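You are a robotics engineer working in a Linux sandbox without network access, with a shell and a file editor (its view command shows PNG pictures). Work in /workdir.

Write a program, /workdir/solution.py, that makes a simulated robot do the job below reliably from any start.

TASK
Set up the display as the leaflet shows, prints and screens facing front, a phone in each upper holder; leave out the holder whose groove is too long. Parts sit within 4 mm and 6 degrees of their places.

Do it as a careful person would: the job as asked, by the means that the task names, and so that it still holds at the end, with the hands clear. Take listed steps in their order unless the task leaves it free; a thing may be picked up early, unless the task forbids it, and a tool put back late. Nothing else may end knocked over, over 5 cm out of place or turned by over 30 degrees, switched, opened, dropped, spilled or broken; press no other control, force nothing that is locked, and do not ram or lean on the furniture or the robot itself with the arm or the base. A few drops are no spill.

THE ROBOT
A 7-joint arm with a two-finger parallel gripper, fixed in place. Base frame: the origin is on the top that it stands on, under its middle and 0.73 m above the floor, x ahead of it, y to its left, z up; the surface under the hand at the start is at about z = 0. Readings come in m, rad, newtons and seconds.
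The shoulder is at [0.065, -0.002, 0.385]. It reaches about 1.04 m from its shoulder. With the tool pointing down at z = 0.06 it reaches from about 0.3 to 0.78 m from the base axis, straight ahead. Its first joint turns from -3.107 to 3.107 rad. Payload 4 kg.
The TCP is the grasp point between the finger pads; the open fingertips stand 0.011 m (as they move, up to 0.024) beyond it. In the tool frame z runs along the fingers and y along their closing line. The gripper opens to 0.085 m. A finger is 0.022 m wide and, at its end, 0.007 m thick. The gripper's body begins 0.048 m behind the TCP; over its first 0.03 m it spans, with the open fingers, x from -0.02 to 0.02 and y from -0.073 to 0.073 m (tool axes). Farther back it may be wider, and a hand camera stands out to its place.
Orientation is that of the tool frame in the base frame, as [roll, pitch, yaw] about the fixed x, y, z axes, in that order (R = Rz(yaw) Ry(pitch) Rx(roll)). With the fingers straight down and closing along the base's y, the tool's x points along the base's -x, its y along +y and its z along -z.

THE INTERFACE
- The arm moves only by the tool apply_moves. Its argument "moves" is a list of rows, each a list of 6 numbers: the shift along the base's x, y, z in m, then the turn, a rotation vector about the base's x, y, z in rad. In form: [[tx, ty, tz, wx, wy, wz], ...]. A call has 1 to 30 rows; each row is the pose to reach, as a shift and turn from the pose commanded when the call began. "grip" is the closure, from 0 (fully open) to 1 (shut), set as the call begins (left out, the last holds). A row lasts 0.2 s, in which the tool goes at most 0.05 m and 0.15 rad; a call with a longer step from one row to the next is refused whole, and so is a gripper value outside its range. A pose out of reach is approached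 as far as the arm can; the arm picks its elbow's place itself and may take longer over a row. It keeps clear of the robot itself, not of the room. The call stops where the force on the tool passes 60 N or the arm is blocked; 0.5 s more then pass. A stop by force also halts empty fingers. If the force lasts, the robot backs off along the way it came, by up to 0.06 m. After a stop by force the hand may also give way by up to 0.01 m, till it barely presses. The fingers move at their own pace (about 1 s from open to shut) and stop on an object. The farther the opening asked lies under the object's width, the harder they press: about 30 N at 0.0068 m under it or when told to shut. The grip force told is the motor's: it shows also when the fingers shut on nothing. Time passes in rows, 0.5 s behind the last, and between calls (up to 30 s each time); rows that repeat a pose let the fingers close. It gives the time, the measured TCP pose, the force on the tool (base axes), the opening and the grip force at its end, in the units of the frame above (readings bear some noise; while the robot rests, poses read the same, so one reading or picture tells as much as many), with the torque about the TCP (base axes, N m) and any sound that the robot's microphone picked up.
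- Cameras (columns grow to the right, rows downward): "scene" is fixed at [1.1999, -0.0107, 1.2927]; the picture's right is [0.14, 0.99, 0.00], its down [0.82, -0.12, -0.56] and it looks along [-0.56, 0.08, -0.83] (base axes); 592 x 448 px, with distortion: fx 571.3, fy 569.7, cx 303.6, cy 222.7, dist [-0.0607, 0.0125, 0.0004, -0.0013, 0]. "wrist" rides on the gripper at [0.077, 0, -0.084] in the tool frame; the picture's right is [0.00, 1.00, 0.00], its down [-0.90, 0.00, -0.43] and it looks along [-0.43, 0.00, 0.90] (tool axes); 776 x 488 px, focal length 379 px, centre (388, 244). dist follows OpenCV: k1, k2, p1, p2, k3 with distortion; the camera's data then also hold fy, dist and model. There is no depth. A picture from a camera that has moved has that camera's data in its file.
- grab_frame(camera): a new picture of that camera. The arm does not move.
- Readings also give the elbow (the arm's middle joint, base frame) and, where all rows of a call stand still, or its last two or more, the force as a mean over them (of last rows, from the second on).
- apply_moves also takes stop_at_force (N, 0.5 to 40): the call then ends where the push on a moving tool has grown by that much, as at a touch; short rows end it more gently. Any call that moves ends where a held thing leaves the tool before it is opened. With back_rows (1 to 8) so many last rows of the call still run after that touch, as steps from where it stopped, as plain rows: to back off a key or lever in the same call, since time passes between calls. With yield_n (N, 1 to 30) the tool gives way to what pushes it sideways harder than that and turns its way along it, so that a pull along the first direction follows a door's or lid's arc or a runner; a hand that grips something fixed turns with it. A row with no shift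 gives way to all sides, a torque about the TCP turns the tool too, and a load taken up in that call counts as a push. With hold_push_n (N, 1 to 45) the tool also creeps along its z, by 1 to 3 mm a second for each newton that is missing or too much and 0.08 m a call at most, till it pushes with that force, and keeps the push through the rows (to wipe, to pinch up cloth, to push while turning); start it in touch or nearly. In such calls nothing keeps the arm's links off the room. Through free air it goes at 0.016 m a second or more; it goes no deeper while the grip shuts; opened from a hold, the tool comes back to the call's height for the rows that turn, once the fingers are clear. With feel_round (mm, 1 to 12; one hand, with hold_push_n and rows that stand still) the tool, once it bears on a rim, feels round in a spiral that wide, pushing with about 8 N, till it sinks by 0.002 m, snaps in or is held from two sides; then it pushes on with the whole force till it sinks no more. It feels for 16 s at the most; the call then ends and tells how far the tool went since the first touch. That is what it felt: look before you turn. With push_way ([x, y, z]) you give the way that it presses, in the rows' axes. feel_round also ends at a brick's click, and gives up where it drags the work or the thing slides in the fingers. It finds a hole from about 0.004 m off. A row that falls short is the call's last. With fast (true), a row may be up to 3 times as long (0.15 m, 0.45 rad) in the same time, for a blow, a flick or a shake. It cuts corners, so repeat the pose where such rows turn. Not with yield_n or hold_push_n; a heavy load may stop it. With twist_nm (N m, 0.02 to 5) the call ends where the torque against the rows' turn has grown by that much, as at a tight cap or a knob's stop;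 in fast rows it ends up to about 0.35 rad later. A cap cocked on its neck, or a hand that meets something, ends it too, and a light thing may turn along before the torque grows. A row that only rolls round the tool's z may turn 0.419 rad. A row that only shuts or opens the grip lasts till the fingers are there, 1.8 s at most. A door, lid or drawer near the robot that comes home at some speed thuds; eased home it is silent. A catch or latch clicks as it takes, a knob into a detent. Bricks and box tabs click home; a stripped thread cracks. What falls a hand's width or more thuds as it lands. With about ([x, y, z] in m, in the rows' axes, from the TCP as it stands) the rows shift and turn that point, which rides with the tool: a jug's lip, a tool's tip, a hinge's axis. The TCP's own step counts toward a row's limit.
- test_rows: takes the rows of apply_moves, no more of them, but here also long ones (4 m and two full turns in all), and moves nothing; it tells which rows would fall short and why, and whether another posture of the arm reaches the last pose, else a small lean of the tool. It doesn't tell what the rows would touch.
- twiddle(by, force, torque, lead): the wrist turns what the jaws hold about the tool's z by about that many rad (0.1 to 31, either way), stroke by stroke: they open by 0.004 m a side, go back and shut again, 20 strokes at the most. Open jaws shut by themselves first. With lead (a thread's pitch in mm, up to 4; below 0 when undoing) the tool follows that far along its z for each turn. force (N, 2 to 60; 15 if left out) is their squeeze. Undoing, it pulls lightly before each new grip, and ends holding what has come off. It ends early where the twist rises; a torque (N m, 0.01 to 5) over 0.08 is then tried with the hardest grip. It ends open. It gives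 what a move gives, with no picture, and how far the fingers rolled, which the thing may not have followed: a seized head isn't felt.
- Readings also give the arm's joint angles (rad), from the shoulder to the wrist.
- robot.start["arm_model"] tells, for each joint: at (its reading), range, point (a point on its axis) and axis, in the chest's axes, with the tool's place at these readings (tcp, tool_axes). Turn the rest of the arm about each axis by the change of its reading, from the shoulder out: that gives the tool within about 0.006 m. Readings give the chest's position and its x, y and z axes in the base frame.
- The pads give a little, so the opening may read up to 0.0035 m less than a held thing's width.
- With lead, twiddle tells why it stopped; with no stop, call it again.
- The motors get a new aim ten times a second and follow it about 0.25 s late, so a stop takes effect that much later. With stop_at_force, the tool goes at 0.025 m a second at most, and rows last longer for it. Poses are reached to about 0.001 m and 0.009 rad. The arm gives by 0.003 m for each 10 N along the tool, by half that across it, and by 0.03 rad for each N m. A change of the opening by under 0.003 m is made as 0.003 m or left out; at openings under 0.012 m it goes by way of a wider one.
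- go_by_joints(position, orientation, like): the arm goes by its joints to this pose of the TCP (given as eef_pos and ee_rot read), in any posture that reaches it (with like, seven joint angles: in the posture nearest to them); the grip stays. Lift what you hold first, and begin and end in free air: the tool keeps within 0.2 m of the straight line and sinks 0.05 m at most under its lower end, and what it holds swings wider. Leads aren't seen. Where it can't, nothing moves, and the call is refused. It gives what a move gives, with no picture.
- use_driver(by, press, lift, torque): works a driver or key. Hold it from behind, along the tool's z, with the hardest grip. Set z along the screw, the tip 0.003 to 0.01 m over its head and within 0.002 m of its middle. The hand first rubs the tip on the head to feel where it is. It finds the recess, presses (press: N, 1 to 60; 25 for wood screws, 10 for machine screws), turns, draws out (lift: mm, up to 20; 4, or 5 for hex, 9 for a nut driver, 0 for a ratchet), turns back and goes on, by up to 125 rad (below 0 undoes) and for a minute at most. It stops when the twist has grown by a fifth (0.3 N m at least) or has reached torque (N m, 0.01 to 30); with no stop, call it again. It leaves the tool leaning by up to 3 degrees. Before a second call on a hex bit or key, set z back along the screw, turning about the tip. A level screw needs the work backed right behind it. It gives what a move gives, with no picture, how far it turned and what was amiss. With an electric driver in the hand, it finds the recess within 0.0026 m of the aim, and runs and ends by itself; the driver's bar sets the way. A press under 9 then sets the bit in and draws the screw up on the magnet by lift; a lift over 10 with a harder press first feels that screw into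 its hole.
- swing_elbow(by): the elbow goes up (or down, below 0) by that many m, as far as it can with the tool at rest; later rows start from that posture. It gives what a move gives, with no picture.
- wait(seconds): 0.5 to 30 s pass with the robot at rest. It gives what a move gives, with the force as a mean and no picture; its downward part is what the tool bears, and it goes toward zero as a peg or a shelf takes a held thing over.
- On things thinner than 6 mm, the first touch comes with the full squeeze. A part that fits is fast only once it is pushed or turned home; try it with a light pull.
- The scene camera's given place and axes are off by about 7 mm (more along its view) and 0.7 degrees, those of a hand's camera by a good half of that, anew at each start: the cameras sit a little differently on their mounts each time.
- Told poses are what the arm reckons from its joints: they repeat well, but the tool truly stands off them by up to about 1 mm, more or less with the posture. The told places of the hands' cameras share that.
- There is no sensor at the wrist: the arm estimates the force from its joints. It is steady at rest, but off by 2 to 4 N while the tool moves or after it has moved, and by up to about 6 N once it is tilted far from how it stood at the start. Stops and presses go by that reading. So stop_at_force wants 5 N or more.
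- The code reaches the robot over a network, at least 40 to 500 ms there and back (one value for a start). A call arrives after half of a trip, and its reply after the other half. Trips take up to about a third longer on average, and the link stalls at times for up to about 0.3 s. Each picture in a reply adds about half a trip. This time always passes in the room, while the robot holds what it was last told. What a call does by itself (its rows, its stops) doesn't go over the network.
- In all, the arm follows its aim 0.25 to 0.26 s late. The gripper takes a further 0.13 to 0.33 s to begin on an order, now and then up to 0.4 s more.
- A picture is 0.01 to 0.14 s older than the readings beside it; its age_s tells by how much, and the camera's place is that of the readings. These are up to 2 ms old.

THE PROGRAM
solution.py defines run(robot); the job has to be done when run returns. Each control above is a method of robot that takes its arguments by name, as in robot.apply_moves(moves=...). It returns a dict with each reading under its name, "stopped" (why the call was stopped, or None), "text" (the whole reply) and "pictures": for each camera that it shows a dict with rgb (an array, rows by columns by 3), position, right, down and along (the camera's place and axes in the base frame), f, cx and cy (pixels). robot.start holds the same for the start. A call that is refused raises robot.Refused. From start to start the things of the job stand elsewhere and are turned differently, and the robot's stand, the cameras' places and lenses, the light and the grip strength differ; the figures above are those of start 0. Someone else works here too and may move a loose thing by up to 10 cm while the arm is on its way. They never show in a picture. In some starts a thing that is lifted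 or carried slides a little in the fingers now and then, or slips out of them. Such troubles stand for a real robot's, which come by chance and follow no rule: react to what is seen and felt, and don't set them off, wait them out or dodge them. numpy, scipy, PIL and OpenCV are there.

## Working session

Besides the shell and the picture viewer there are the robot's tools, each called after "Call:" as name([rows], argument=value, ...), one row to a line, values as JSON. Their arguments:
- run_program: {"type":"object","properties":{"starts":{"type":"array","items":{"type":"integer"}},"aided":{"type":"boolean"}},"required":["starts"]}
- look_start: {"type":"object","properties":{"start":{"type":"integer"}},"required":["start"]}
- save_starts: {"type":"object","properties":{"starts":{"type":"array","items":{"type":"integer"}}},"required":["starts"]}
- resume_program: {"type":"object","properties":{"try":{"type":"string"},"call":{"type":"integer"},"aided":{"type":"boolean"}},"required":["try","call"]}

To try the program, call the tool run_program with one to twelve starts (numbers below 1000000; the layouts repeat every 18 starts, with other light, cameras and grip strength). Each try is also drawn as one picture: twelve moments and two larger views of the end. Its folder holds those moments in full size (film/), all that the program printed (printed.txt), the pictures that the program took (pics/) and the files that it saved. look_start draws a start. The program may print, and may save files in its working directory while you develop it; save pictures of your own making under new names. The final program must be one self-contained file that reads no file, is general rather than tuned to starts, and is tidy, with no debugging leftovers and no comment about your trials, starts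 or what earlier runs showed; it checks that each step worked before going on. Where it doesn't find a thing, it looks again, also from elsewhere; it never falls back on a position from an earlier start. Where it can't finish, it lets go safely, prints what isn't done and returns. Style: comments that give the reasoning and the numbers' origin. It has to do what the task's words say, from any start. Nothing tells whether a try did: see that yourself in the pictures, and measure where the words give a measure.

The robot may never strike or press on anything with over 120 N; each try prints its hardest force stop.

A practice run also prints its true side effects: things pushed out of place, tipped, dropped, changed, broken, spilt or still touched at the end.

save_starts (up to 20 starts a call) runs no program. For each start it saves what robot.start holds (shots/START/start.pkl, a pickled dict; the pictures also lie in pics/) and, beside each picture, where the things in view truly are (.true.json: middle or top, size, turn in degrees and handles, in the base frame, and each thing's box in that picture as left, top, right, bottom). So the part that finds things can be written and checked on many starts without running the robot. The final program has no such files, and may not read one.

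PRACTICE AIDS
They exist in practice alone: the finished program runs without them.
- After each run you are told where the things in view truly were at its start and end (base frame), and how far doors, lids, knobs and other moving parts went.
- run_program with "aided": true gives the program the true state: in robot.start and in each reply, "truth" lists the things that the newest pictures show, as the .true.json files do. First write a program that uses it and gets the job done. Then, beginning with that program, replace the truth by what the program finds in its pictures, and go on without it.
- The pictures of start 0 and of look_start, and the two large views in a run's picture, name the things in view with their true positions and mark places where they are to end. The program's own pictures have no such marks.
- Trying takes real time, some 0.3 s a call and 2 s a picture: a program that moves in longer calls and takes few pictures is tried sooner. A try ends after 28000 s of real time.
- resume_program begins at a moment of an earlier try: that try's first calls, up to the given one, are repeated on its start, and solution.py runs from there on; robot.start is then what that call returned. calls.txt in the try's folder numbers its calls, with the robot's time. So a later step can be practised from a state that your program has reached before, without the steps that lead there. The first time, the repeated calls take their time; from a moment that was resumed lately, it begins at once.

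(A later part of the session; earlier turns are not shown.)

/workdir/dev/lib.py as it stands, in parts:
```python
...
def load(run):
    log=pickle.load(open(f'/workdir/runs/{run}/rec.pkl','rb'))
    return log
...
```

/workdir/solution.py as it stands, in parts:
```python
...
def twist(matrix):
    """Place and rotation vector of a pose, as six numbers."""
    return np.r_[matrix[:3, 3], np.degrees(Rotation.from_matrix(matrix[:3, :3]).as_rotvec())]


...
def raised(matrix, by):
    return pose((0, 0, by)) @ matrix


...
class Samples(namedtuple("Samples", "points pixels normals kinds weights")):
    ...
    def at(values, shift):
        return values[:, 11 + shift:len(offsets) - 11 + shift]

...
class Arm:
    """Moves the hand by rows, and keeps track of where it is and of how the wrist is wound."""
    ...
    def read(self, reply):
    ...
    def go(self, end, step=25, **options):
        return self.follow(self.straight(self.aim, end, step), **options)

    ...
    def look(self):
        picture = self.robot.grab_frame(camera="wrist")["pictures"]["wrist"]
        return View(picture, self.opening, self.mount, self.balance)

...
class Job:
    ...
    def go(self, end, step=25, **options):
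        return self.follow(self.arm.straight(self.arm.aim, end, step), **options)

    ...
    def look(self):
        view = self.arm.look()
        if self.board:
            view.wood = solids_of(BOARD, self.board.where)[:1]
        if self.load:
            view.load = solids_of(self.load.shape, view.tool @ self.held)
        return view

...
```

```bash
cd /workdir/dev; cat build.py hook.py events.py replay.py lib.py exp2.py; ls ../runs; ls ../runs/016* | head -40
```

```text
import sys,glob,re
src=''.join(open(f).read() for f in sorted(glob.glob('/workdir/dev/src/*.py')))
dbg=src+'\n\n'+open('/workdir/dev/note.py').read()
open('/workdir/dev/sol.py','w').write(dbg)
if sys.argv[1:]:
    src=dbg
    for f in sys.argv[1:]: src+='\n\n'+open('/workdir/dev/'+f).read()
else:
    src=''.join(l for l in src.splitlines(True) if '#DBG' not in l)
open('/workdir/solution.py','w').write(src.rstrip()+'\n')
import pickle as _pickle, time as _time, traceback as _tb
class _Recorder:
    def __init__(s, robot):
        s._r=robot; s.start=robot.start; s.Refused=robot.Refused; s.log=[('start',{},s._slim(robot.start))]; s.truth={}
    def _slim(s,r):
        r=dict(r)
        if r.get('pictures'):
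            r['pictures']={c:dict(p,rgb=cv2.imencode('.png',p['rgb'])[1]) for c,p in r['pictures'].items()}
        return r
    def __getattr__(s,name):
        def call(**kw):
            try: r=getattr(s._r,name)(**kw)
            except s.Refused as e:
                s.log.append((name,kw,{'refused':str(e)})); note('REFUSED',str(e)[:200]); raise
            s.log.append((name,kw,s._slim(r)))
            if r.get('stopped') and 'as much as was asked' not in r['stopped']: note('STOP',r['stopped'][:200])
            for l in r.get('text','').split('\n'):
                if 'sound' in l or 'hear' in l: note('SOUND',l[:150])
            if 'elbow' in r and r['elbow'][2]<.5: note('LOW ELBOW',np.degrees(r['joint angles']))
            return r
        return call
_run=run
def run(robot):
    global RECORDER
    rec=RECORDER=_Recorder(robot); NOTES.clear(); CALLS[0]=lambda:len(rec.log)-1
    np.set_printoptions(suppress=True,precision=2,linewidth=200)
    try: _run(rec)
    except Exception: print(_tb.format_exc()[-500:])
    finally:
        _pickle.dump(rec.log,open('rec.pkl','wb')); open('notes.txt','w').write('\n'.join(NOTES)+'\n')
"""events.py runs...: what the truth shows: things that moved on their own, slid or fell"""
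from lib import *
for run in sys.argv[1:]:
    log=load(run); known=[]; tool=None; print('==',run,len(log))
    for i,(n,k,r) in enumerate(log):
        if 'ee_rot' in r:
            tool=np.eye(4); tool[:3,:3]=Rotation.from_euler('xyz',r['ee_rot']).as_matrix(); tool[:3,3]=np.array(r['eef_pos'])*1e3; gf=r['grip_force']; w=r['width']*1e3
        for t in r.get('truth') or []:
            p=np.array(t['centre'])*1e3; c=[o for o in known if o['name']==t['name'] and o['i']<i]
            if t['name'] in ('display riser','dummy phone') and sum(o['name']==t['name'] for o in known)<2 and (not c or norm(c[0]['p']-p)>20) : c=[]
            rel=put(inv(tool),p); held=gf>10 and norm(rel)<90
            if not c: known.append(dict(name=t['name'],p=p,yaw=t['yaw'],tilt=t['tilt'],i=i,rel=rel,gf=gf,near=norm(rel))); continue
            o=min(c,key=lambda o:min(norm(o['p']-p),norm(o['rel']-rel) if o['gf']>10 and o['near']<90 else 1e9))
            moved=norm(o['p']-p)>2.5 or abs(wrapped(o['yaw']-t['yaw']))>2.5 or abs(o['tilt']-t['tilt'])>2.5
            if moved:
                if o['gf']>10 and o['near']<90:
                    if norm(rel-o['rel'])>2.2: print(' ',i,'IN HAND',t['name'],(rel-o['rel']).round(1),'w',round(w,1),'z',p[2],'tilt',o['tilt'],t['tilt'])
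                else: print(' ',i,'MOVED',t['name'],o['p'],o['yaw'],o['tilt'],'->',p,t['yaw'],t['tilt'],'hand at',round(o['near']),round(norm(rel)))
            o.update(p=p,yaw=t['yaw'],tilt=t['tilt'],i=i,rel=rel,gf=gf,near=norm(rel))
"""replay.py run [regex] [cols] [scale]: replays a recorded run through the present code; draws notes that match"""
import re
from lib import *
class End(BaseException): pass
class Fake:
    class Refused(Exception): pass
    def __init__(s,log): s.log=log; s.i=0; s.start=s.fat(log[0][2])
    def fat(s,r):
        r=dict(r)
        if r.get('pictures'): r['pictures']={c:pic(p) for c,p in r['pictures'].items()}
        return r
    def __getattr__(s,name):
        def call(**kw):
            if s.i+1>=len(s.log): raise End('log over')
            n,k,r=s.log[s.i+1]
            if n!=name:
                if name=='test_rows': return {'every row is in reach':True}
                if name=='apply_moves' and s.last is not None and s.loose: return s.last
                if s.loose:
                    while s.log[s.i+1][0]!=name:
                        s.i+=1
                        if s.i+1>=len(s.log): raise End('log over')
                    n,k,r=s.log[s.i+1]
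                else: raise End(f'call {s.i+1}: {name} for {n}')
            s.i+=1
            if 'refused' in r: raise s.Refused(r['refused'])
            if name=='apply_moves': s.last=r
            return s.fat(r)
        return call
    last=None; loose=True
_init=View.__init__
def init(self,p,*a,**k): _init(self,p,*a,**k); self.raw=p['rgb']
View.__init__=init
def overlay(v,items,scale,size):
    im=draw(v,[(p.shape,w,(0,255,0)) for p,w in items],scale)
    p,w=items[0]; c=v.project(put(w,np.concatenate(p.shape.corners))); c=np.clip(c,0,(776,488)); c=(c.min(0)+c.max(0))/2
    return crop(im,c,*size,scale)
if __name__=='__main__':
    f=Fake(load(sys.argv[1])); sol.CALLS[0]=lambda:f.i
    pat=sys.argv[2] if len(sys.argv)>2 else '$^'; cols=int(sys.argv[3]) if len(sys.argv)>3 else 3; scale=float(sys.argv[4]) if len(sys.argv)>4 else 1.2
    stop=int(sys.argv[5]) if len(sys.argv)>5 else 1e9
    ims=[]
    def show(t,items,views):
        if f.i>stop: raise End('stop')
        if re.search(pat,t):
            print(t)
            for v in views or []:
                im=overlay(v,items,scale,(1560//cols,int(1560//cols*.8))) if items else cv2.resize(v.raw[:,:,::-1],(1560//cols,int(1560//cols*.8)))
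                cv2.putText(im,t[:30],(3,14),0,.5,(0,255,255),1); ims.append(im)
    sol.SHOW[0]=show
    t0=time.time()
    try: sol.run(f)
    except End as e: print('END',e)
    print('cpu',round(time.time()-t0))
    if ims: sheet(ims,cols)
import pickle, sys, time, json, glob
sys.path.insert(0,'/workdir/dev')
from sol import *
import sol
np.set_printoptions(suppress=True,precision=2,linewidth=200)
def load(run):
    log=pickle.load(open(f'/workdir/runs/{run}/rec.pkl','rb'))
    return log
def pic(p): return dict(p,rgb=cv2.imdecode(p['rgb'],1))
def views_of(log,mount=TOLD_MOUNT,balance=(1,1,1)):
    out=[];w=85
    for i,(n,kw,r) in enumerate(log):
        if 'width' in r: w=r['width']*1000
        if n=='grab_frame' and 'wrist' in r.get('pictures',{}):
            v=View(pic(r["pictures"]["wrist"]),w,mount,balance); v.index=i; v.raw=pic(r['pictures']['wrist'])['rgb']; v.truth=r.get('truth'); out.append(v)
    return out
def truekit(s):
    import cam
    o,K=cam.kit(s); M=np.eye(4); M[:3,:3]=K; M[:3,3]=o*1000; return M
def draw(view,items,scale=2,img=None):
    im=cv2.resize(view.raw[:,:,::-1].copy(),None,fx=scale,fy=scale,interpolation=cv2.INTER_CUBIC) if img is None else img
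    for shape,where,col in items:
        if len(shape.edges):
            px=edge_samples(view,shape,where).pixels
            for p in px: cv2.circle(im,tuple(np.round(((p+.5)*scale-.5)*16).astype(int)),12,col,-1,cv2.LINE_AA,4)
        else:
            for c in shape.corners:
                h=cv2.convexHull(np.round(((view.project(put(where,c))+.5)*scale-.5)*16).astype(np.int32))
                cv2.polylines(im,[h],True,col,1,cv2.LINE_AA,4)
    return im
def crop(im,c,w,h,scale=1):
    x=int(np.clip(c[0]*scale-w/2,0,max(0,im.shape[1]-w)));y=int(np.clip(c[1]*scale-h/2,0,max(0,im.shape[0]-h)))
    o=im[y:y+h,x:x+w]
    return cv2.copyMakeBorder(o,0,h-o.shape[0],0,w-o.shape[1],cv2.BORDER_CONSTANT)
def sheet(ims,cols,out='/tmp/a.png'):
    ims=list(ims)
    while len(ims)%cols: ims.append(ims[0]*0)
    cv2.imwrite(out,np.vstack([np.hstack(ims[i:i+cols]) for i in range(0,len(ims),cols)]))
def _run(robot):
    arm=Arm(robot)
    K=pose((285.2,180.3,0),(0,0,135))
    def T(x,y,z,h): return K@pose((x,y,z))@pointing_down(h)
    arm.go(raised(arm.aim,280-arm.aim[2,3]),opening=85)
    for h,y,ds,low in ((180,0,(55,54,53),121),(-135,0,(66,60,55,50),121),(-90,-28,(60,54,50,46,42),121),(-90,28,(60,54,50,46,42),121),(-90,-48,(44,34,26),121),(-90,48,(44,34,26),121),(-90,78,(55,45,35,27,20),105),(-90,100,(20,),105),(0,0,(115,105,95,85,70,60),121)):
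        arm.go(raised(arm.aim,280-arm.aim[2,3]))
        arm.follow(arm.arc(arm.aim,T(-40-ds[0],y,280,h)))
        out=[]
        for d in ds:
            arm.go(T(-40-d,y,185,h))
            arm.go(T(-40-d,y,low,h),2,touching=True,stop_at_force=6)
            p=(inv(K)@arm.at)[:3,3]
            out.append((round(float(-40-p[0]),1),round(float(215-p[2]),1),int(bool(arm.stopped))))
            arm.go(raised(arm.aim,185-arm.aim[2,3]))
        print(h,y,out)
002_start1
003_start0
004_start0
005_start0
006_start0
006_start1
007_start0
008_start17
009_start15
009_start2
009_start7
010_start0
011_start0
012_start0
012_start1
013_start0
014_start0
015_start0
015_start1
015_start2
015_start4
015_start5
015_start7
016_start10
016_start15
016_start17
016_start3
016_start4
016_start9
../runs/016_start10:
calls.txt
film
film.png
notes.txt
pics
printed.txt
rec.pkl
solution.py

../runs/016_start15:
calls.txt
film
film.png
notes.txt
pics
printed.txt
rec.pkl
solution.py

../runs/016_start17:
calls.txt
film
film.png
notes.txt
pics
printed.txt
rec.pkl
solution.py

../runs/016_start3:
calls.txt
film
film.png
notes.txt
pics
printed.txt
rec.pkl
solution.py
```

```bash
cd /workdir/runs; cat 016_start3/notes.txt | cut -c1-200 | sed -n 1,90p; cat 016_start3/printed.txt | tail -20
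```

```text
4 plinth [0.26 0.43 3.04 -0.14 -0.85 -0.59] 1.00 535
7 plinth [0.11 1.84 1.38 -0.63 0.23 -0.68] 1.00 362
10 plinth [-1.99 1.51 3.40 -0.34 -0.79 -0.69] 0.99 480
12 plinth [3.84 1.64 -1.03 -0.42 0.63 -0.70] 0.43 384
12 plinth [-1.39 -0.65 -0.19 0.25 -0.70 -0.67] 1.00 456
15 plinth [-1.75 0.36 0.77 -0.70 -0.63 -0.73] 0.27 481
15 plinth [1.08 -2.03 1.85 0.91 0.51 -0.69] 1.00 392
15 mount [0.54 2.83 2.44 0.00 0.70 0.62] [259.5 223.4 12.0 -0.01 0.01 134.9] [0.97 1.00 1.14]
21 holder yellow True 0.89 0.92 [209.5 -17.5 -0.23 -0.01 0.01 0.88] [13567, 12317, 12317, 11549, 11526, 11223]
21 holder yellow False 0.54 0.88 [390.5 -124.6 -0.32 -0.00 -0.01 -0.31] [8909, 8422, 8255, 10954, 9965, 9965]
21 holder yellow False 0.54 0.88 [390.6 -124.6 -0.30 -0.00 -0.01 -0.22] [8227, 8025, 8025, 10960, 5464, 5464]
21 holder purple True 0.78 0.95 [300.4 -127.9 0.08 -0.00 0.01 0.07] [12256, 11438, 11438, 9746, 8893, 8893]
21 holder white True 0.92 0.95 [210.0 -128.2 0.23 -0.01 -0.02 -0.05] [15025, 13403, 13426, 12513, 11208, 11208]
21 holder white False 0.33 0.37 [42.3 -52.4 0.01 0.00 -0.01 -80.0] [2474, 2168, 2168, 2549, 2168, 1804]
21 holder red True 0.91 0.94 [381.8 -1.52 -0.34 0.04 -0.03 93.6] [14677, 13267, 13284, 12191, 11267, 11267]
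24 fit shelf [2.65 -1.34 0.08 -0.20 0.22 0.72] 0.97 517
24 fit shelf [-0.74 10.8 -1.46 6.07 -0.36 0.07] 0.38 489
24 fit shelf [-0.26 -0.93 -2.59 -2.19 2.51 -0.56] 0.19 545
24 tiles ('white', 'red', 'yellow', 'purple')
24 grasp riser 0.12 [0.00 -1.05 73.9] -90.00 6.00
26 fit riser [-0.14 0.15 0.03 0.06 -0.04 0.13] 0.96 120
30 gripped 12.00 [-1.20 -0.40 1.10] [-0.23 -0.11 -0.38 -0.13 -0.07 -0.06]
34 held riser [0.26 0.37 0.05 -0.06 0.14 0.27] 0.92 133
36 held riser [0.30 -0.08 -0.14 0.17 0.05 -0.05] 0.93 135
36 fit plinth [-0.12 0.34 0.10 0.00 -0.04 -0.01] 0.99 225
39 down [0.00 0.00 0.00] [0.22 -0.33 0.15] [-0.18 -0.16 -0.09] [-0.80 -1.50 1.90] False
43 fit riser [0.05 0.60 0.13 0.13 0.05 -0.06] 0.98 119
43 rests riser [0.18 0.31 0.28 -0.05 -0.11 -0.15]
43 grasp riser 0.12 [0.00 -1.05 73.9] -90.00 6.00
46 fit riser [-0.44 0.50 0.05 0.09 -0.04 0.11] 0.95 120
50 gripped 12.00 [-0.40 -2.20 1.80] [-0.08 -0.22 0.54 -0.15 -0.04 -0.19]
53 held riser [0.02 0.20 -0.10 0.09 -0.03 0.07] 0.67 135
55 held riser [0.15 0.11 -0.21 0.02 0.01 0.05] 0.85 135
55 fit plinth [-0.22 -0.18 0.13 -0.00 0.02 0.00] 0.98 223
58 down [0.00 0.00 0.00] [-0.15 0.15 -0.53] [0.09 0.11 0.10] [-0.30 -0.10 2.10] False
62 fit riser [-0.18 0.06 0.30 0.11 -0.05 0.03] 0.98 118
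62 rests riser [-0.29 0.05 -0.24 0.20 0.05 0.12]
62 grasp shelf 1.32 [6.05 0.00 40.4] 0.00 15.00
65 fit shelf [-0.47 0.02 0.23 -0.07 -0.02 0.01] 0.91 252
69 gripped 27.90 [0.10 -0.90 0.30] [0.11 -0.17 0.10 0.15 0.01 -0.12]
73 held shelf [1.47 0.34 -1.03 0.06 0.26 0.01] 0.95 216
75 held shelf [0.03 0.03 -0.00 0.04 -0.01 0.02] 0.97 216
75 fit plinth [0.30 -1.06 -0.03 -0.00 -0.00 -0.10] 1.00 224
78 down [0.00 0.00 0.00] [0.31 0.34 3.48] [0.07 -0.23 0.24] [-0.60 -0.80 -0.20] False
82 fit shelf [0.08 0.62 -0.92 2.90 0.16 -0.22] 1.00 249
82 rests shelf [0.38 0.08 2.53 2.97 -0.07 0.02]
82 grasp sign 0.00 [-0.00 -0.00 84.5] -90.00 0.00
84 fit sign [-0.74 0.07 0.14 -0.24 -0.07 -0.05] 1.00 190
88 gripped 80.00 [-1.20 -1.70 1.60] [0.15 0.13 -0.64 -0.15 0.05 0.23]
91 held sign [0.66 0.36 0.16 0.06 -0.05 -0.17] 0.99 272
93 held sign [0.05 -0.01 -0.03 0.04 0.04 -0.04] 0.96 272
93 fit shelf [-0.24 0.81 0.03 0.01 0.06 0.00] 0.97 798
96 down [0.00 0.00 0.00] [0.34 -0.64 -0.29] [-0.05 -0.00 -0.20] [0.20 -0.30 2.10] False
100 fit sign [-0.05 1.73 0.44 5.23 0.07 0.23] 0.98 234
100 rests sign [0.35 -3.42 -0.06 5.18 0.05 0.03]
100 grasp sign 0.00 [-0.00 -0.00 84.5] -90.00 0.00
102 fit sign [-0.15 -0.31 -0.02 -0.03 -0.04 -0.05] 0.99 234
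106 gripped 80.00 [-1.10 -2.10 5.50] [-0.14 -0.26 -0.89 -0.11 -0.07 -0.12]
111 fit sign [-2.58 4.36 0.42 7.45 1.47 0.61] 0.85 235
111 rests sign [-0.91 -1.84 0.58 7.56 1.59 0.70]
111 grasp sign 0.00 [-0.00 -0.00 84.5] -90.00 0.00
113 fit sign [0.29 0.32 -0.05 0.33 -0.11 0.29] 0.75 235
117 gripped 80.40 [1.10 -0.60 0.50] [-0.16 -0.17 -0.13 0.11 0.01 -0.29]
122 fit sign [1.35 -2.16 -0.75 5.05 -0.23 -1.02] 0.98 234
122 rests sign [0.27 -6.27 -0.06 5.17 0.02 -0.76]
122 grasp sign 0.00 [-0.00 -0.00 84.5] -90.00 0.00
124 fit sign [-0.16 0.20 -0.05 -0.03 -0.06 -0.04] 0.98 234
128 gripped 80.00 [-1.60 -0.70 2.70] [-0.13 0.00 -0.39 0.00 -0.19 0.01]
132 held sign [0.77 0.33 0.32 -0.08 0.23 -0.07] 0.98 272
134 held sign [-0.01 -0.00 0.04 0.00 0.02 -0.03] 0.98 272
134 fit shelf [0.13 -2.34 0.02 -0.01 0.03 -0.68] 0.95 791
137 down [0.00 0.00 0.00] [0.15 -0.02 -0.07] [-0.12 -0.17 0.06] [0.70 1.20 0.70] False
141 fit sign [-0.00 0.96 -0.03 5.25 0.18 -0.03] 0.97 234
141 rests sign [0.16 -3.52 -0.31 5.13 0.01 0.04]
141 grasp sign 0.00 [-0.00 -0.00 84.5] -90.00 0.00
143 fit sign [-0.02 -0.09 -0.06 -0.00 -0.05 -0.02] 0.99 234
147 gripped 80.00 [-0.40 -1.20 4.30] [-0.34 -0.41 -0.72 0.10 0.19 0.05]
152 fit sign [-0.50 0.88 -0.25 4.99 0.13 0.01] 0.98 234
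152 rests sign [-0.34 -3.58 -0.23 5.12 -0.00 0.10]
GIVE UP sign it does not stay in its place
```

```bash
cd /workdir/runs; cat 016_start10/notes.txt | cut -c1-200 | sed -n 10,70p; cat /workdir/dev/note.py
```

```text
21 holder yellow False 0.47 0.80 [389.6 -124.8 -0.21 -0.01 -0.00 -0.43] [7642, 7005, 7005, 9432, 8507, 8531]
21 holder purple True 0.75 0.97 [300.0 -128.0 0.17 0.00 0.02 0.03] [11747, 10927, 10927, 9160, 8356, 8356]
21 holder white True 0.94 0.93 [211.1 -119.3 0.65 -0.00 0.01 107.7] [14935, 13605, 13605, 12906, 12576, 12338]
21 holder white True 0.39 0.53 [52.9 -49.8 -0.06 -0.00 0.00 179.8] [3284, 2733, 2760, 2143, 2240, 593]
21 holder red True 0.89 0.80 [389.6 -18.0 -0.25 -0.01 -0.04 -0.46] [15016, 13979, 13999, 12268, 12539, 12260]
24 fit shelf [-1.43 1.61 -0.70 -0.22 -0.19 1.05] 1.00 554
24 fit shelf [-1.17 1.55 -1.34 1.50 0.86 0.98] 0.42 552
24 fit shelf [0.17 9.58 1.31 2.58 -0.88 -4.84] 0.20 553
24 tiles ('white', 'red', 'yellow', 'purple')
24 grasp riser 0.12 [0.00 -1.05 73.9] -90.00 6.00
26 fit riser [-0.03 0.81 0.03 0.04 -0.07 0.06] 0.97 119
30 gripped 11.90 [-0.90 1.20 0.00] [-0.27 0.06 -0.09 -0.03 0.03 0.04]
33 held riser [-0.14 0.24 -0.15 0.02 -0.06 0.19] 0.94 135
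35 held riser [0.40 -0.16 0.03 0.13 -0.01 -0.04] 0.81 126
35 fit plinth [-0.42 0.17 -0.03 -0.02 0.00 -0.03] 0.98 236
38 down [0.00 0.00 0.00] [0.53 -0.12 0.33] [0.10 -0.11 0.15] [-0.10 0.60 0.80] False
42 fit riser [-0.29 -0.15 -0.16 -0.11 0.05 0.14] 0.98 120
42 rests riser [0.19 -0.25 0.17 -0.01 -0.07 0.30]
42 grasp riser 0.00 [0.00 0.00 74.0] -90.00 0.00
45 fit riser [-0.14 0.99 0.04 0.12 -0.00 0.28] 0.93 120
49 gripped 11.90 [-0.80 0.60 1.30] [0.23 -0.12 -0.66 0.21 -0.16 -0.04]
52 held riser [-0.27 0.05 0.01 0.11 -0.03 0.04] 0.80 136
54 held riser [0.04 0.04 -0.04 0.02 0.06 0.13] 0.99 136
54 fit plinth [0.22 -0.18 0.39 0.01 0.06 0.04] 0.95 239
57 down [0.00 0.00 0.00] [-0.25 -0.21 13.0] [0.10 -0.10 0.21] [-1.00 -0.20 1.30] False
60 down [0.40 0.20 0.00] [0.18 -0.22 11.4] [-0.25 -0.10 -0.31] [-0.30 -0.30 0.10] False
63 down [0.00 0.60 0.00] [0.06 0.09 10.0] [0.27 -0.28 0.21] [0.10 0.60 0.00] False
66 down [0.00 0.80 0.00] [0.37 -0.07 7.23] [0.09 0.42 0.15] [1.20 1.20 0.20] False
69 held riser [-0.10 0.04 -0.01 -0.13 -0.00 -0.02] 0.51 136
71 held riser [0.15 0.02 0.02 -0.06 0.05 -0.05] 0.50 136
71 fit plinth [0.17 0.24 -0.10 -0.03 -0.00 0.00] 0.89 239
74 down [0.00 0.00 0.00] [-0.33 0.52 4.75] [0.37 -0.09 0.16] [-0.20 1.00 0.20] False
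77 down [0.20 -0.20 0.00] [-0.07 -0.78 4.94] [-0.03 0.09 -0.36] [-0.10 1.40 1.20] False
80 down [0.40 0.00 0.00] [0.65 -0.08 4.84] [-0.15 -0.02 -0.07] [0.50 -3.20 0.30] False
83 down [-0.40 -0.20 0.00] [0.32 -0.79 5.04] [-0.26 -0.21 0.16] [0.00 -0.60 0.40] False
86 down [-0.40 0.00 0.00] [-0.04 0.29 4.84] [0.08 -0.09 0.04] [0.40 0.10 1.20] False
89 down [-0.80 -0.20 0.00] [-0.54 -0.07 4.74] [0.08 -0.09 0.04] [0.10 -0.60 0.90] False
92 held riser [-0.01 0.08 0.04 -0.02 0.02 0.04] 0.50 136
94 held riser [0.12 -0.03 2.50 -0.02 0.08 -0.03] 0.62 136
94 fit plinth [-0.11 -0.26 0.12 -0.01 0.02 -0.17] 0.88 241
97 down [0.00 0.00 0.00] [-0.53 -0.23 2.05] [0.00 0.06 -0.20] [-1.00 1.30 0.90] False
101 fit riser [-0.15 -2.98 4.26 0.21 0.10 0.28] 0.82 123
101 rests riser [-0.56 -3.37 6.31 0.21 0.16 0.08]
101 grasp riser 0.00 [0.00 0.00 74.0] -90.00 0.00
103 fit riser [0.23 -0.26 0.00 0.01 -0.07 -0.01] 0.82 124
107 gripped 11.90 [0.70 -0.40 1.60] [-0.29 -0.15 -0.07 -0.15 -0.00 0.11]
111 held riser [0.00 0.04 0.00 0.00 0.02 -0.06] 0.43 136
113 held riser [0.06 0.13 2.17 0.03 0.05 0.01] 0.52 136
113 fit plinth [0.14 -0.05 0.13 0.01 0.03 0.19] 0.96 239
116 down [0.00 0.00 0.00] [0.40 -0.82 3.90] [-0.14 -0.23 -0.05] [0.20 -0.30 0.50] False
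119 down [0.00 0.20 0.00] [-0.29 0.62 3.50] [0.09 0.18 -0.11] [0.80 0.60 0.30] False
122 down [0.00 0.00 0.00] [0.12 0.04 3.50] [-0.03 -0.23 -0.05] [1.40 0.40 0.40] False
125 down [-0.60 -0.40 0.00] [-0.36 0.14 3.60] [0.20 0.18 -0.11] [-0.80 1.10 -0.80] False
128 held riser [-0.18 0.01 -0.16 0.09 -0.03 0.01] 0.57 136
130 held riser [0.04 0.01 -0.09 0.02 0.04 0.04] 0.60 136
130 fit plinth [-0.00 0.16 -0.13 0.01 0.02 0.04] 0.98 243
133 down [0.00 0.00 0.00] [-0.10 -0.62 3.84] [-0.16 -0.17 0.08] [-1.10 1.30 0.90] False
136 down [0.00 0.20 0.00] [-0.36 0.54 3.84] [0.19 0.34 0.09] [-0.50 -1.10 -0.70] False
139 down [0.40 0.20 0.00] [0.47 -0.47 3.84] [-0.04 -0.17 0.08] [-0.50 0.20 -0.50] False
142 down [0.40 0.40 0.00] [0.26 0.59 3.54] [-0.04 -0.17 0.08] [1.10 1.10 -0.70] False
145 down [-0.60 -0.20 0.00] [0.04 -0.61 3.44] [-0.04 -0.17 -0.32] [-0.70 0.40 -0.40] False
NOTES=[]; SHOW=[None]; CALLS=[lambda:0]
def note(*a,items=None,views=None):
    def f(x):
        if isinstance(x,(float,np.floating)): return f'{x:.2f}'
        if isinstance(x,np.ndarray): return '['+' '.join(f'{v:.2f}' if abs(v)<10 else f'{v:.1f}' for v in x.ravel())+']'
        return str(x)
    NOTES.append(f'{CALLS[0]()} '+' '.join(f(x) for x in a))
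    if SHOW[0]: SHOW[0](NOTES[-1],items,views)
```

```bash
cd /workdir/dev; python3 build.py hook.py; python3 events.py 016_start3; python3 - <<'E'
from lib import *
log=load('016_start3')
for i,(n,k,r) in enumerate(log):
    if 55<i<112:
        s=''
        for t in r.get('truth') or []:
            if any(w in t['name'] for w in('riser','shelf','sign')): s+=f" | {t['name'][-6:]} {np.array(t['centre'])*1e3} y{t['yaw']} t{t['tilt']}"
        print(i,n,(r.get('stopped') or '')[:60], np.array(r.get('force',[0])), round(r.get('eef_pos',[0,0,0])[2]*1e3,1), s)
print(log[76][2]['text'], log[77][2]['text'])
E
```

```text
== 016_start3 156
  97 IN HAND green sign [ 4.2 -0.  -0.2] w 85.3 z 167.0 tilt 3 8
  108 IN HAND green sign [ 4.1 -0.  -0.3] w 85.3 z 167.0 tilt 3 8
  118 IN HAND display shelf [-2.6  0.6  0.5] w 80.0 z 114.0 tilt 3 3
  119 IN HAND green sign [3.7 0.6 0.9] w 85.3 z 167.0 tilt 2 8
  138 IN HAND green sign [ 4.2 -0.1 -0.2] w 85.3 z 167.0 tilt 3 8
  149 IN HAND green sign [ 2.9 -0.  -0.2] w 85.3 z 167.0 tilt 3 8
56 apply_moves  [ 0.1  0.4 -0.2] 107.0  |  riser [310.  84.  78.] y135.0 t0 |  riser [119. 275.  62.] y135.0 t0 |  shelf [564. -69.  29.] y37.0 t0 | n sign [431.  74.  62.] y135.0 t0
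57 apply_moves stopped in row 14: the force on the tool changed by as much  [-0.9 -0.4  2.6] 90.3  |  riser [310.  83.  62.] y135.0 t0 |  riser [119. 275.  62.] y135.0 t0 |  shelf [564. -69.  29.] y37.0 t0 | n sign [431.  74.  62.] y135.0 t0
58 apply_moves  [-0.3 -0.1  2.1] 90.3  |  riser [310.  84.  62.] y135.0 t0 |  riser [119. 275.  62.] y135.0 t0 |  shelf [564. -69.  29.] y37.0 t0 | n sign [431.  74.  62.] y135.0 t0
59 apply_moves  [0. 0. 2.] 90.3  |  riser [310.  84.  62.] y135.0 t0 |  riser [119. 275.  62.] y135.0 t0 |  shelf [564. -69.  29.] y37.0 t0 | n sign [431.  74.  62.] y135.0 t0
60 apply_moves  [0.  0.1 2. ] 90.3  |  riser [310.  84.  62.] y135.0 t0 |  riser [119. 275.  62.] y135.0 t0 |  shelf [564. -69.  29.] y37.0 t0 | n sign [431.  74.  62.] y135.0 t0
61 apply_moves  [-0.6 -0.7  0. ] 139.9  |  riser [310.  84.  62.] y135.0 t0 |  riser [119. 275.  62.] y135.0 t0 |  shelf [564. -69.  29.] y37.0 t0 | n sign [431.  74.  62.] y135.0 t0
62 grab_frame  [0] 0.0  |  riser [310.  84.  62.] y135.0 t0 |  riser [119. 275.  62.] y135.0 t0 |  shelf [564. -69.  29.] y37.0 t0 | n sign [431.  74.  62.] y135.0 t0
63 apply_moves  [-0.7 -0.3  0.2] 143.3  |  riser [310.  84.  62.] y135.0 t0 |  riser [119. 275.  62.] y135.0 t0 |  shelf [564. -69.  29.] y37.0 t0 | n sign [431.  74.  62.] y135.0 t0
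64 apply_moves  [ 0.2 -0.5  1.5] 100.3  |  riser [310.  84.  62.] y135.0 t0 |  riser [119. 275.  62.] y135.0 t0 |  shelf [564. -69.  29.] y37.0 t0 | n sign [431.  74.  62.] y135.0 t0
65 grab_frame  [0] 0.0  |  riser [310.  84.  62.] y135.0 t0 |  riser [119. 275.  62.] y135.0 t0 |  shelf [564. -69.  29.] y37.0 t0 | n sign [431.  74.  62.] y135.0 t0
66 apply_moves  [0.7 0.1 1.9] 91.7  |  riser [310.  84.  62.] y135.0 t0 |  riser [119. 275.  62.] y135.0 t0 |  shelf [564. -69.  29.] y37.0 t0 | n sign [431.  74.  62.] y135.0 t0
67 apply_moves  [ 0.3 -0.8  0.5] 52.7  |  riser [310.  84.  62.] y135.0 t0 |  riser [119. 275.  62.] y135.0 t0 |  shelf [564. -69.  29.] y37.0 t0 | n sign [431.  74.  62.] y135.0 t0
68 apply_moves  [ 0.2 -1.   0.3] 52.6  |  riser [310.  84.  62.] y135.0 t0 |  riser [119. 275.  62.] y135.0 t0 |  shelf [564. -69.  29.] y37.0 t0 | n sign [431.  74.  62.] y135.0 t0
69 apply_moves  [ 0.1 -0.9  0.3] 52.6  |  riser [310.  84.  62.] y135.0 t0 |  riser [119. 275.  62.] y135.0 t0 |  shelf [564. -69.  29.] y37.0 t0 | n sign [431.  74.  62.] y135.0 t0
70 apply_moves  [ 1.2 -0.3 -2.6] 98.5  |  riser [310.  84.  62.] y135.0 t0 |  riser [119. 275.  62.] y135.0 t0 |  shelf [565. -69.  75.] y37.0 t0 | n sign [431.  74.  62.] y135.0 t0
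71 apply_moves  [-0.3 -0.7 -1.2] 197.6  |  riser [310.  84.  62.] y135.0 t0 |  riser [119. 275.  62.] y135.0 t0 |  shelf [396. 149. 174.] y87.0 t1 | n sign [431.  74.  62.] y135.0 t0
72 apply_moves  [-0.1 -0.6 -0.7] 172.5  |  riser [310.  84.  62.] y135.0 t0 |  riser [119. 275.  62.] y135.0 t0 |  shelf [212. 179. 150.] y135.0 t0 | n sign [431.  74.  62.] y135.0 t0
73 grab_frame  [0] 0.0  |  riser [310.  84.  62.] y135.0 t0 |  riser [119. 275.  62.] y135.0 t0 |  shelf [213. 179. 150.] y135.0 t0 | n sign [431.  74.  62.] y135.0 t0
74 apply_moves  [-0.4 -0.4 -2.3] 156.1  |  riser [310.  84.  62.] y135.0 t0 |  riser [119. 275.  62.] y135.0 t0 |  shelf [214. 178. 133.] y135.0 t0 | n sign [431.  74.  62.] y135.0 t0
75 grab_frame  [0] 0.0  |  riser [310.  84.  62.] y135.0 t0 |  riser [119. 275.  62.] y135.0 t0 |  shelf [214. 178. 132.] y135.0 t0 | n sign [431.  74.  62.] y135.0 t0
76 apply_moves  [-1.5 -2.4 -2. ] 148.2  |  riser [310.  84.  62.] y135.0 t0 |  riser [119. 275.  62.] y135.0 t0 |  shelf [214. 179. 125.] y135.0 t0 | n sign [431.  74.  62.] y135.0 t0
77 apply_moves stopped in row 10: the force on the tool changed by as much  [-0.3 -0.6  0. ] 138.0  |  riser [310.  84.  62.] y135.0 t0 |  riser [119. 275.  62.] y135.0 t0 |  shelf [214. 179. 115.] y135.0 t1 | n sign [431.  74.  62.] y135.0 t0
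78 apply_moves  [-0.6 -0.8 -0.2] 138.1  |  riser [310.  84.  62.] y135.0 t0 |  riser [119. 275.  62.] y135.0 t0 |  shelf [214. 179. 115.] y135.0 t1 | n sign [431.  74.  62.] y135.0 t0
79 apply_moves  [-0.2 -1.2  0.7] 138.0  |  riser [310.  84.  62.] y135.0 t0 |  riser [119. 275.  62.] y135.0 t0 |  shelf [214. 180. 114.] y135.0 t3 | n sign [431.  74.  62.] y135.0 t0
80 apply_moves  [-0.3 -1.4  0.8] 138.0  |  riser [310.  84.  62.] y135.0 t0 |  riser [119. 275.  62.] y135.0 t0 |  shelf [214. 180. 114.] y135.0 t3 | n sign [431.  74.  62.] y135.0 t0
81 apply_moves  [-0.8 -0.8  1.4] 186.0  |  riser [310.  84.  62.] y135.0 t0 |  riser [119. 275.  62.] y135.0 t0 |  shelf [214. 180. 114.] y135.0 t3 | n sign [431.  74.  62.] y135.0 t0
82 grab_frame  [0] 0.0  |  riser [310.  84.  62.] y135.0 t0 |  riser [119. 275.  62.] y135.0 t0 |  shelf [214. 180. 114.] y135.0 t3 | n sign [431.  74.  62.] y135.0 t0
83 apply_moves  [ 0.1 -0.3  1.3] 146.4  |  riser [310.  84.  62.] y135.0 t0 |  riser [119. 275.  62.] y135.0 t0 |  shelf [214. 180. 114.] y135.0 t3 | n sign [431.  74.  62.] y135.0 t0
84 grab_frame  [0] 0.0  |  riser [310.  84.  62.] y135.0 t0 |  riser [119. 275.  62.] y135.0 t0 |  shelf [214. 180. 114.] y135.0 t3 | n sign [431.  74.  62.] y135.0 t0
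85 apply_moves  [ 0.  -0.5 -0.8] 136.7  |  riser [310.  84.  62.] y135.0 t0 |  riser [119. 275.  62.] y135.0 t0 |  shelf [214. 180. 114.] y135.0 t3 | n sign [431.  74.  62.] y135.0 t0
86 apply_moves  [-1.1 -1.9  1.3] 96.6  |  riser [310.  84.  62.] y135.0 t0 |  riser [119. 275.  62.] y135.0 t0 |  shelf [214. 180. 114.] y135.0 t3 | n sign [431.  74.  62.] y135.0 t0
87 apply_moves  [-1.  -1.9  1.3] 97.3  |  riser [310.  84.  62.] y135.0 t0 |  riser [119. 275.  62.] y135.0 t0 |  shelf [214. 180. 114.] y135.0 t3 | n sign [432.  73.  62.] y135.0 t0
88 apply_moves  [-1.2 -1.7  1.6] 97.3  |  riser [310.  84.  62.] y135.0 t0 |  riser [119. 275.  62.] y135.0 t0 |  shelf [214. 180. 114.] y135.0 t3 | n sign [432.  73.  62.] y135.0 t0
89 apply_moves  [ 0.5 -0.8 -0.4] 142.0  |  riser [310.  84.  62.] y135.0 t0 |  riser [119. 275.  62.] y135.0 t0 |  shelf [214. 180. 114.] y135.0 t3 | n sign [432.  74. 107.] y135.0 t0
90 apply_moves  [-1.2  0.2  1.4] 241.7  |  riser [310.  84.  62.] y135.0 t0 |  riser [119. 275.  62.] y135.0 t0 |  shelf [214. 180. 114.] y135.0 t3 | n sign [217. 182. 207.] y135.0 t4
91 grab_frame  [0] 0.0  |  riser [310.  84.  62.] y135.0 t0 |  riser [119. 275.  62.] y135.0 t0 |  shelf [214. 180. 114.] y135.0 t3 | n sign [217. 182. 207.] y135.0 t4
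92 apply_moves  [ 0.9 -1.7  1.6] 226.5  |  riser [310.  84.  62.] y135.0 t0 |  riser [119. 275.  62.] y135.0 t0 |  shelf [214. 180. 114.] y135.0 t3 | n sign [216. 182. 192.] y135.0 t3
93 grab_frame  [0] 0.0  |  riser [310.  84.  62.] y135.0 t0 |  riser [119. 275.  62.] y135.0 t0 |  shelf [214. 180. 114.] y135.0 t3 | n sign [216. 182. 192.] y135.0 t3
94 apply_moves  [ 0.6 -1.4  1.5] 219.2  |  riser [310.  84.  62.] y135.0 t0 |  riser [119. 275.  62.] y135.0 t0 |  shelf [214. 180. 114.] y135.0 t3 | n sign [216. 182. 184.] y135.0 t3
95 apply_moves stopped in row 15: the force on the tool changed by as much  [ 0.2 -0.3  2.2] 202.0  |  riser [310.  84.  62.] y135.0 t0 |  riser [119. 275.  62.] y135.0 t0 |  shelf [214. 180. 114.] y135.0 t3 | n sign [216. 182. 167.] y135.0 t3
96 apply_moves  [ 0.2 -0.3  2.1] 202.0  |  riser [310.  84.  62.] y135.0 t0 |  riser [119. 275.  62.] y135.0 t0 |  shelf [214. 180. 114.] y135.0 t3 | n sign [216. 182. 167.] y135.0 t3
97 apply_moves  [ 0.6 -0.3  1.1] 202.0  |  riser [310.  84.  62.] y135.0 t0 |  riser [119. 275.  62.] y135.0 t0 |  shelf [214. 180. 114.] y135.0 t3 | n sign [219. 185. 167.] y135.0 t8
98 apply_moves  [ 0.5 -0.2  1.1] 202.0  |  riser [310.  84.  62.] y135.0 t0 |  riser [119. 275.  62.] y135.0 t0 |  shelf [214. 180. 114.] y135.0 t3 | n sign [219. 185. 167.] y135.0 t8
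99 apply_moves  [-1.  -1.1 -1.6] 251.4  |  riser [310.  84.  62.] y135.0 t0 |  riser [119. 275.  62.] y135.0 t0 |  shelf [214. 180. 114.] y135.0 t3 | n sign [219. 185. 167.] y135.0 t8
100 grab_frame  [0] 0.0  |  riser [310.  84.  62.] y135.0 t0 |  riser [119. 275.  62.] y135.0 t0 |  shelf [214. 180. 114.] y135.0 t3 | n sign [219. 185. 167.] y135.0 t8
101 apply_moves  [-0.7 -0.9  0.8] 250.9  |  riser [310.  84.  62.] y135.0 t0 |  riser [119. 275.  62.] y135.0 t0 |  shelf [214. 180. 114.] y135.0 t3 | n sign [219. 185. 167.] y135.0 t8
102 grab_frame  [0] 0.0  |  riser [310.  84.  62.] y135.0 t0 |  riser [119. 275.  62.] y135.0 t0 |  shelf [214. 180. 114.] y135.0 t3 | n sign [219. 185. 167.] y135.0 t8
103 apply_moves  [-0.7  0.3 -0.3] 241.6  |  riser [310.  84.  62.] y135.0 t0 |  riser [119. 275.  62.] y135.0 t0 |  shelf [214. 180. 114.] y135.0 t3 | n sign [219. 185. 167.] y135.0 t8
104 apply_moves  [-0.7 -1.3  2.7] 201.6  |  riser [310.  84.  62.] y135.0 t0 |  riser [119. 275.  62.] y135.0 t0 |  shelf [214. 180. 114.] y135.0 t3 | n sign [219. 185. 167.] y135.0 t8
105 apply_moves  [-1.2 -2.   6.1] 202.5  |  riser [310.  84.  61.] y135.0 t0 |  riser [119. 275.  62.] y135.0 t0 |  shelf [214. 180. 114.] y135.0 t3 | n sign [219. 184. 167.] y135.0 t8
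106 apply_moves  [-1.1 -2.1  5.5] 202.5  |  riser [310.  84.  62.] y135.0 t0 |  riser [119. 275.  62.] y135.0 t0 |  shelf [214. 180. 114.] y135.0 t3 | n sign [219. 184. 167.] y135.0 t8
107 apply_moves  [-0.5 -1.2  2.1] 202.8  |  riser [310.  84.  62.] y135.0 t0 |  riser [119. 274.  62.] y135.0 t0 |  shelf [214. 180. 114.] y135.0 t3 | n sign [216. 182. 167.] y135.0 t3
108 apply_moves  [-0.9 -1.5  1.8] 202.7  |  riser [310.  84.  62.] y135.0 t0 |  riser [119. 274.  62.] y135.0 t0 |  shelf [214. 180. 114.] y135.0 t3 | n sign [219. 185. 167.] y135.0 t8
109 apply_moves  [-0.9 -1.5  1.6] 202.7  |  riser [310.  84.  62.] y135.0 t0 |  riser [119. 274.  62.] y135.0 t0 |  shelf [214. 180. 114.] y135.0 t3 | n sign [219. 185. 167.] y135.0 t8
110 apply_moves  [ 0.9 -0.5  1.9] 253.3  |  riser [310.  84.  62.] y135.0 t0 |  riser [119. 274.  62.] y135.0 t0 |  shelf [214. 180. 114.] y135.0 t3 | n sign [219. 185. 167.] y135.0 t8
111 grab_frame  [0] 0.0  |  riser [310.  84.  62.] y135.0 t0 |  riser [119. 274.  62.] y135.0 t0 |  shelf [214. 180. 114.] y135.0 t3 | n sign [219. 185. 167.] y135.0 t8
clock: 187.4
eef_pos: [0.2115, 0.1819, 0.1482]
ee_rot: [3.14, 0.266, 2.356]
force: [-1.5, -2.4, -2.0]
wrist_torque: [0.25, -0.13, 0.03]
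width: 0.0279
grip_force: 30.3
joint angles: [0.897, 0.531, -0.389, 2.454, 0.979, 0.527, 0.171]
elbow: [0.1961, 0.1611, 0.7492]
joints allow a turn about the tool's z of: [5.236, -3.316]
chest position: [0.0001, 0.0, 0.3849]
chest axes: [[1.0, 0.0, 0.0], [0.0, 1.0, 0.0], [0.0, 0.0, 1.0]] clock: 190.3
eef_pos: [0.2113, 0.1821, 0.138]
ee_rot: [3.141, 0.26, 2.357]
force: [-0.3, -0.6, 0.0]
wrist_torque: [-0.03, 0.25, 0.0]
width: 0.0279
grip_force: 30.8
joint angles: [0.922, 0.564, -0.351, 2.461, 1.04, 0.492, 0.115]
elbow: [0.199, 0.1739, 0.7421]
joints allow a turn about the tool's z of: [5.411, -3.316]
chest position: [0.0001, 0.0, 0.3849]
chest axes: [[1.0, 0.0, 0.0], [0.0, 1.0, 0.0], [0.0, 0.0, 1.0]]
stopped in row 10: the force on the tool changed by as much as was asked; the commanded pose now lies on the row's line, as far along as the tool got
```

```bash
cd /workdir/runs; grep -h SOUND */notes.txt | head; for r in 015* 016*; do echo $r $(grep -A1 -E "fit plinth" $r/notes.txt | grep down | sed -n 3p | cut -c1-90) $(grep "rests shelf" $r/notes.txt | head -1); done; sed -n 74,82p 016_start3/calls.txt | cut -c1-200
```

```text
015_start0 73 down [0.00 0.00 0.00] [-0.05 0.37 0.56] [0.09 0.10 -0.04] [-1.50 0.00 -2.30] True 77 rests shelf [0.01 0.31 0.38 -0.01 0.09 -0.05]
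015_start1
015_start2
015_start4
015_start5
015_start7
016_start10 74 down [0.00 0.00 0.00] [-0.33 0.52 4.75] [0.37 -0.09 0.16] [-0.20 1.00 0.20] False
016_start15 78 down [0.00 0.00 0.00] [0.23 -0.19 0.78] [-0.05 0.07 -0.25] [1.50 -2.70 -1.10] False 82 rests shelf [0.26 -0.02 0.35 -0.05 0.15 -0.18]
016_start17 80 down [0.00 0.00 0.00] [0.29 -0.29 -0.19] [0.03 -0.36 0.19] [-1.20 -0.90 -0.20] False 84 rests shelf [0.37 0.22 -0.20 0.09 -0.05 0.24]
016_start3 78 down [0.00 0.00 0.00] [0.31 0.34 3.48] [0.07 -0.23 0.24] [-0.60 -0.80 -0.20] False 82 rests shelf [0.38 0.08 2.53 2.97 -0.07 0.02]
016_start4 78 down [0.00 0.00 0.00] [-0.25 -0.20 0.60] [-0.08 0.18 0.05] [0.50 -0.60 -1.20] False 82 rests shelf [0.13 0.22 0.06 0.01 0.06 0.06]
016_start9 81 down [0.00 0.00 0.00] [-0.18 -0.35 -0.08] [0.06 0.04 0.01] [-0.30 -0.80 -3.40] False 85 rests shelf [0.28 -0.27 -0.27 -0.09 0.06 -0.01]
74 185.3 s apply_moves
75 185.8 s grab_frame
76 187.4 s apply_moves
77 190.3 s apply_moves
78 192.0 s apply_moves
79 193.5 s apply_moves
80 194.7 s apply_moves
81 197.0 s apply_moves
82 197.4 s grab_frame
```

View /workdir/runs/016_start3/film.png

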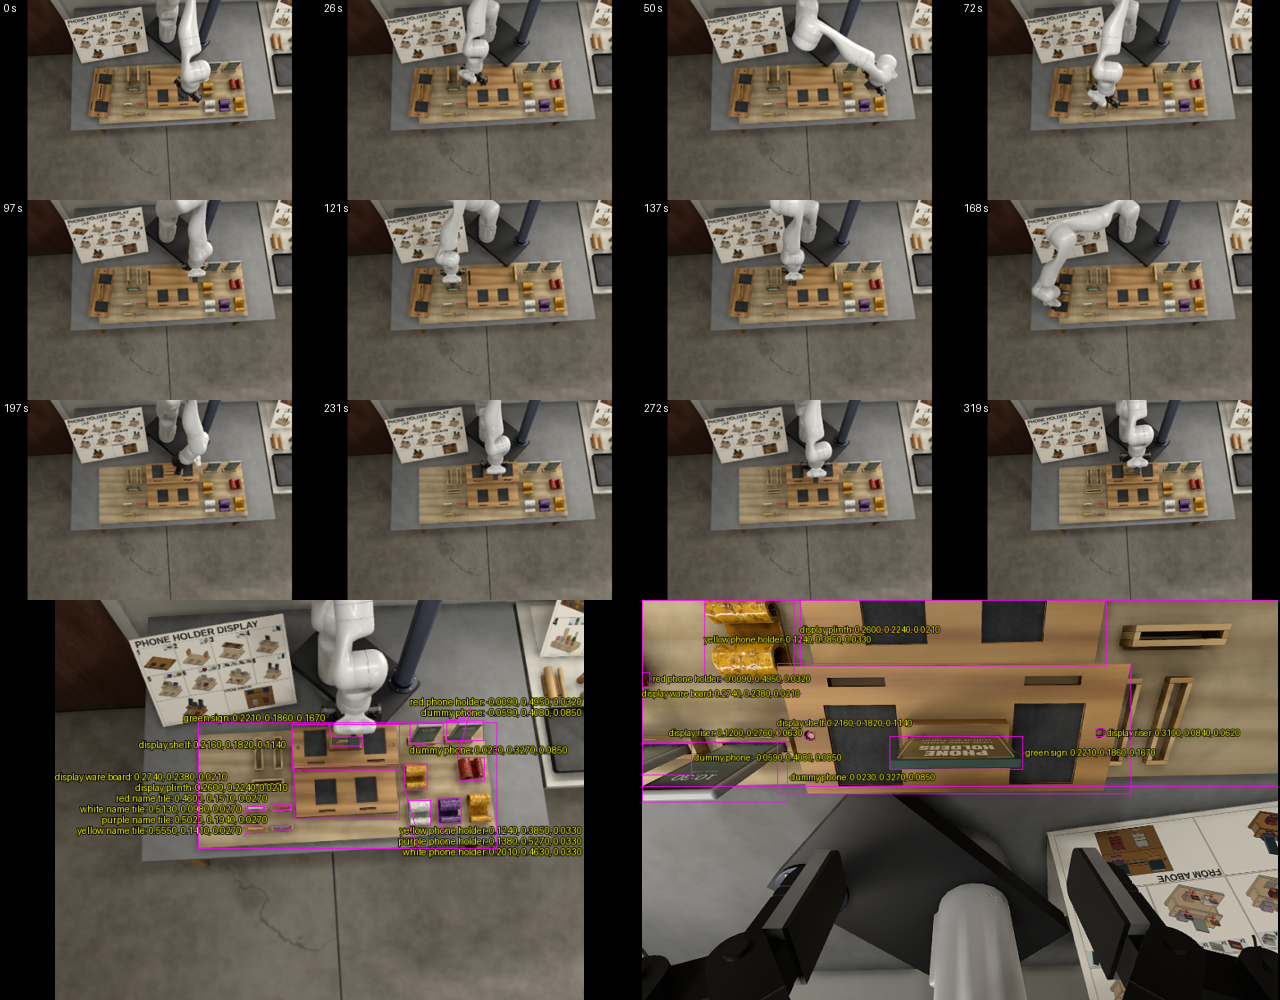

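```bash
cd /workdir/dev; cat > exp3.py <<'E'
def _run(robot):
    arm=Arm(robot)
    z0=arm.at.copy()
    def rep(tag):
        r=robot.apply_moves(moves=[[0]*6]*2); arm.read(r)
        print(tag,twist(inv(z0)@arm.at),arm.force,np.array(r['wrist_torque']),[(t['name'][-5:],round(t['centre'][2]*1e3),t['tilt']) for t in r['truth'] if 'shelf' in t['name'] or 'riser' in t['name']])
    rep('start')
    for f in (8,14,22,32):
        arm.go(raised(arm.at,-14),1.5,touching=True,stop_at_force=f)
        rep(f'push {f} {bool(arm.stopped)}')
    for k in range(3):
        arm.go(raised(z0,3),1.5,touching=True); rep('up')
        arm.go(raised(z0,-10),1.5,touching=True,stop_at_force=8); rep('down')
    arm.look()
E
python3 build.py hook.py exp3.py; tail -5 hook.py; tail -22 ../solution.py | head -8
```

```text
    np.set_printoptions(suppress=True,precision=2,linewidth=200)
    try: _run(rec)
    except Exception: print(_tb.format_exc()[-500:])
    finally:
        _pickle.dump(rec.log,open('rec.pkl','wb')); open('notes.txt','w').write('\n'.join(NOTES)+'\n')
    rec=RECORDER=_Recorder(robot); NOTES.clear(); CALLS[0]=lambda:len(rec.log)-1
    np.set_printoptions(suppress=True,precision=2,linewidth=200)
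    try: _run(rec)
    except Exception: print(_tb.format_exc()[-500:])
    finally:
        _pickle.dump(rec.log,open('rec.pkl','wb')); open('notes.txt','w').write('\n'.join(NOTES)+'\n')
```

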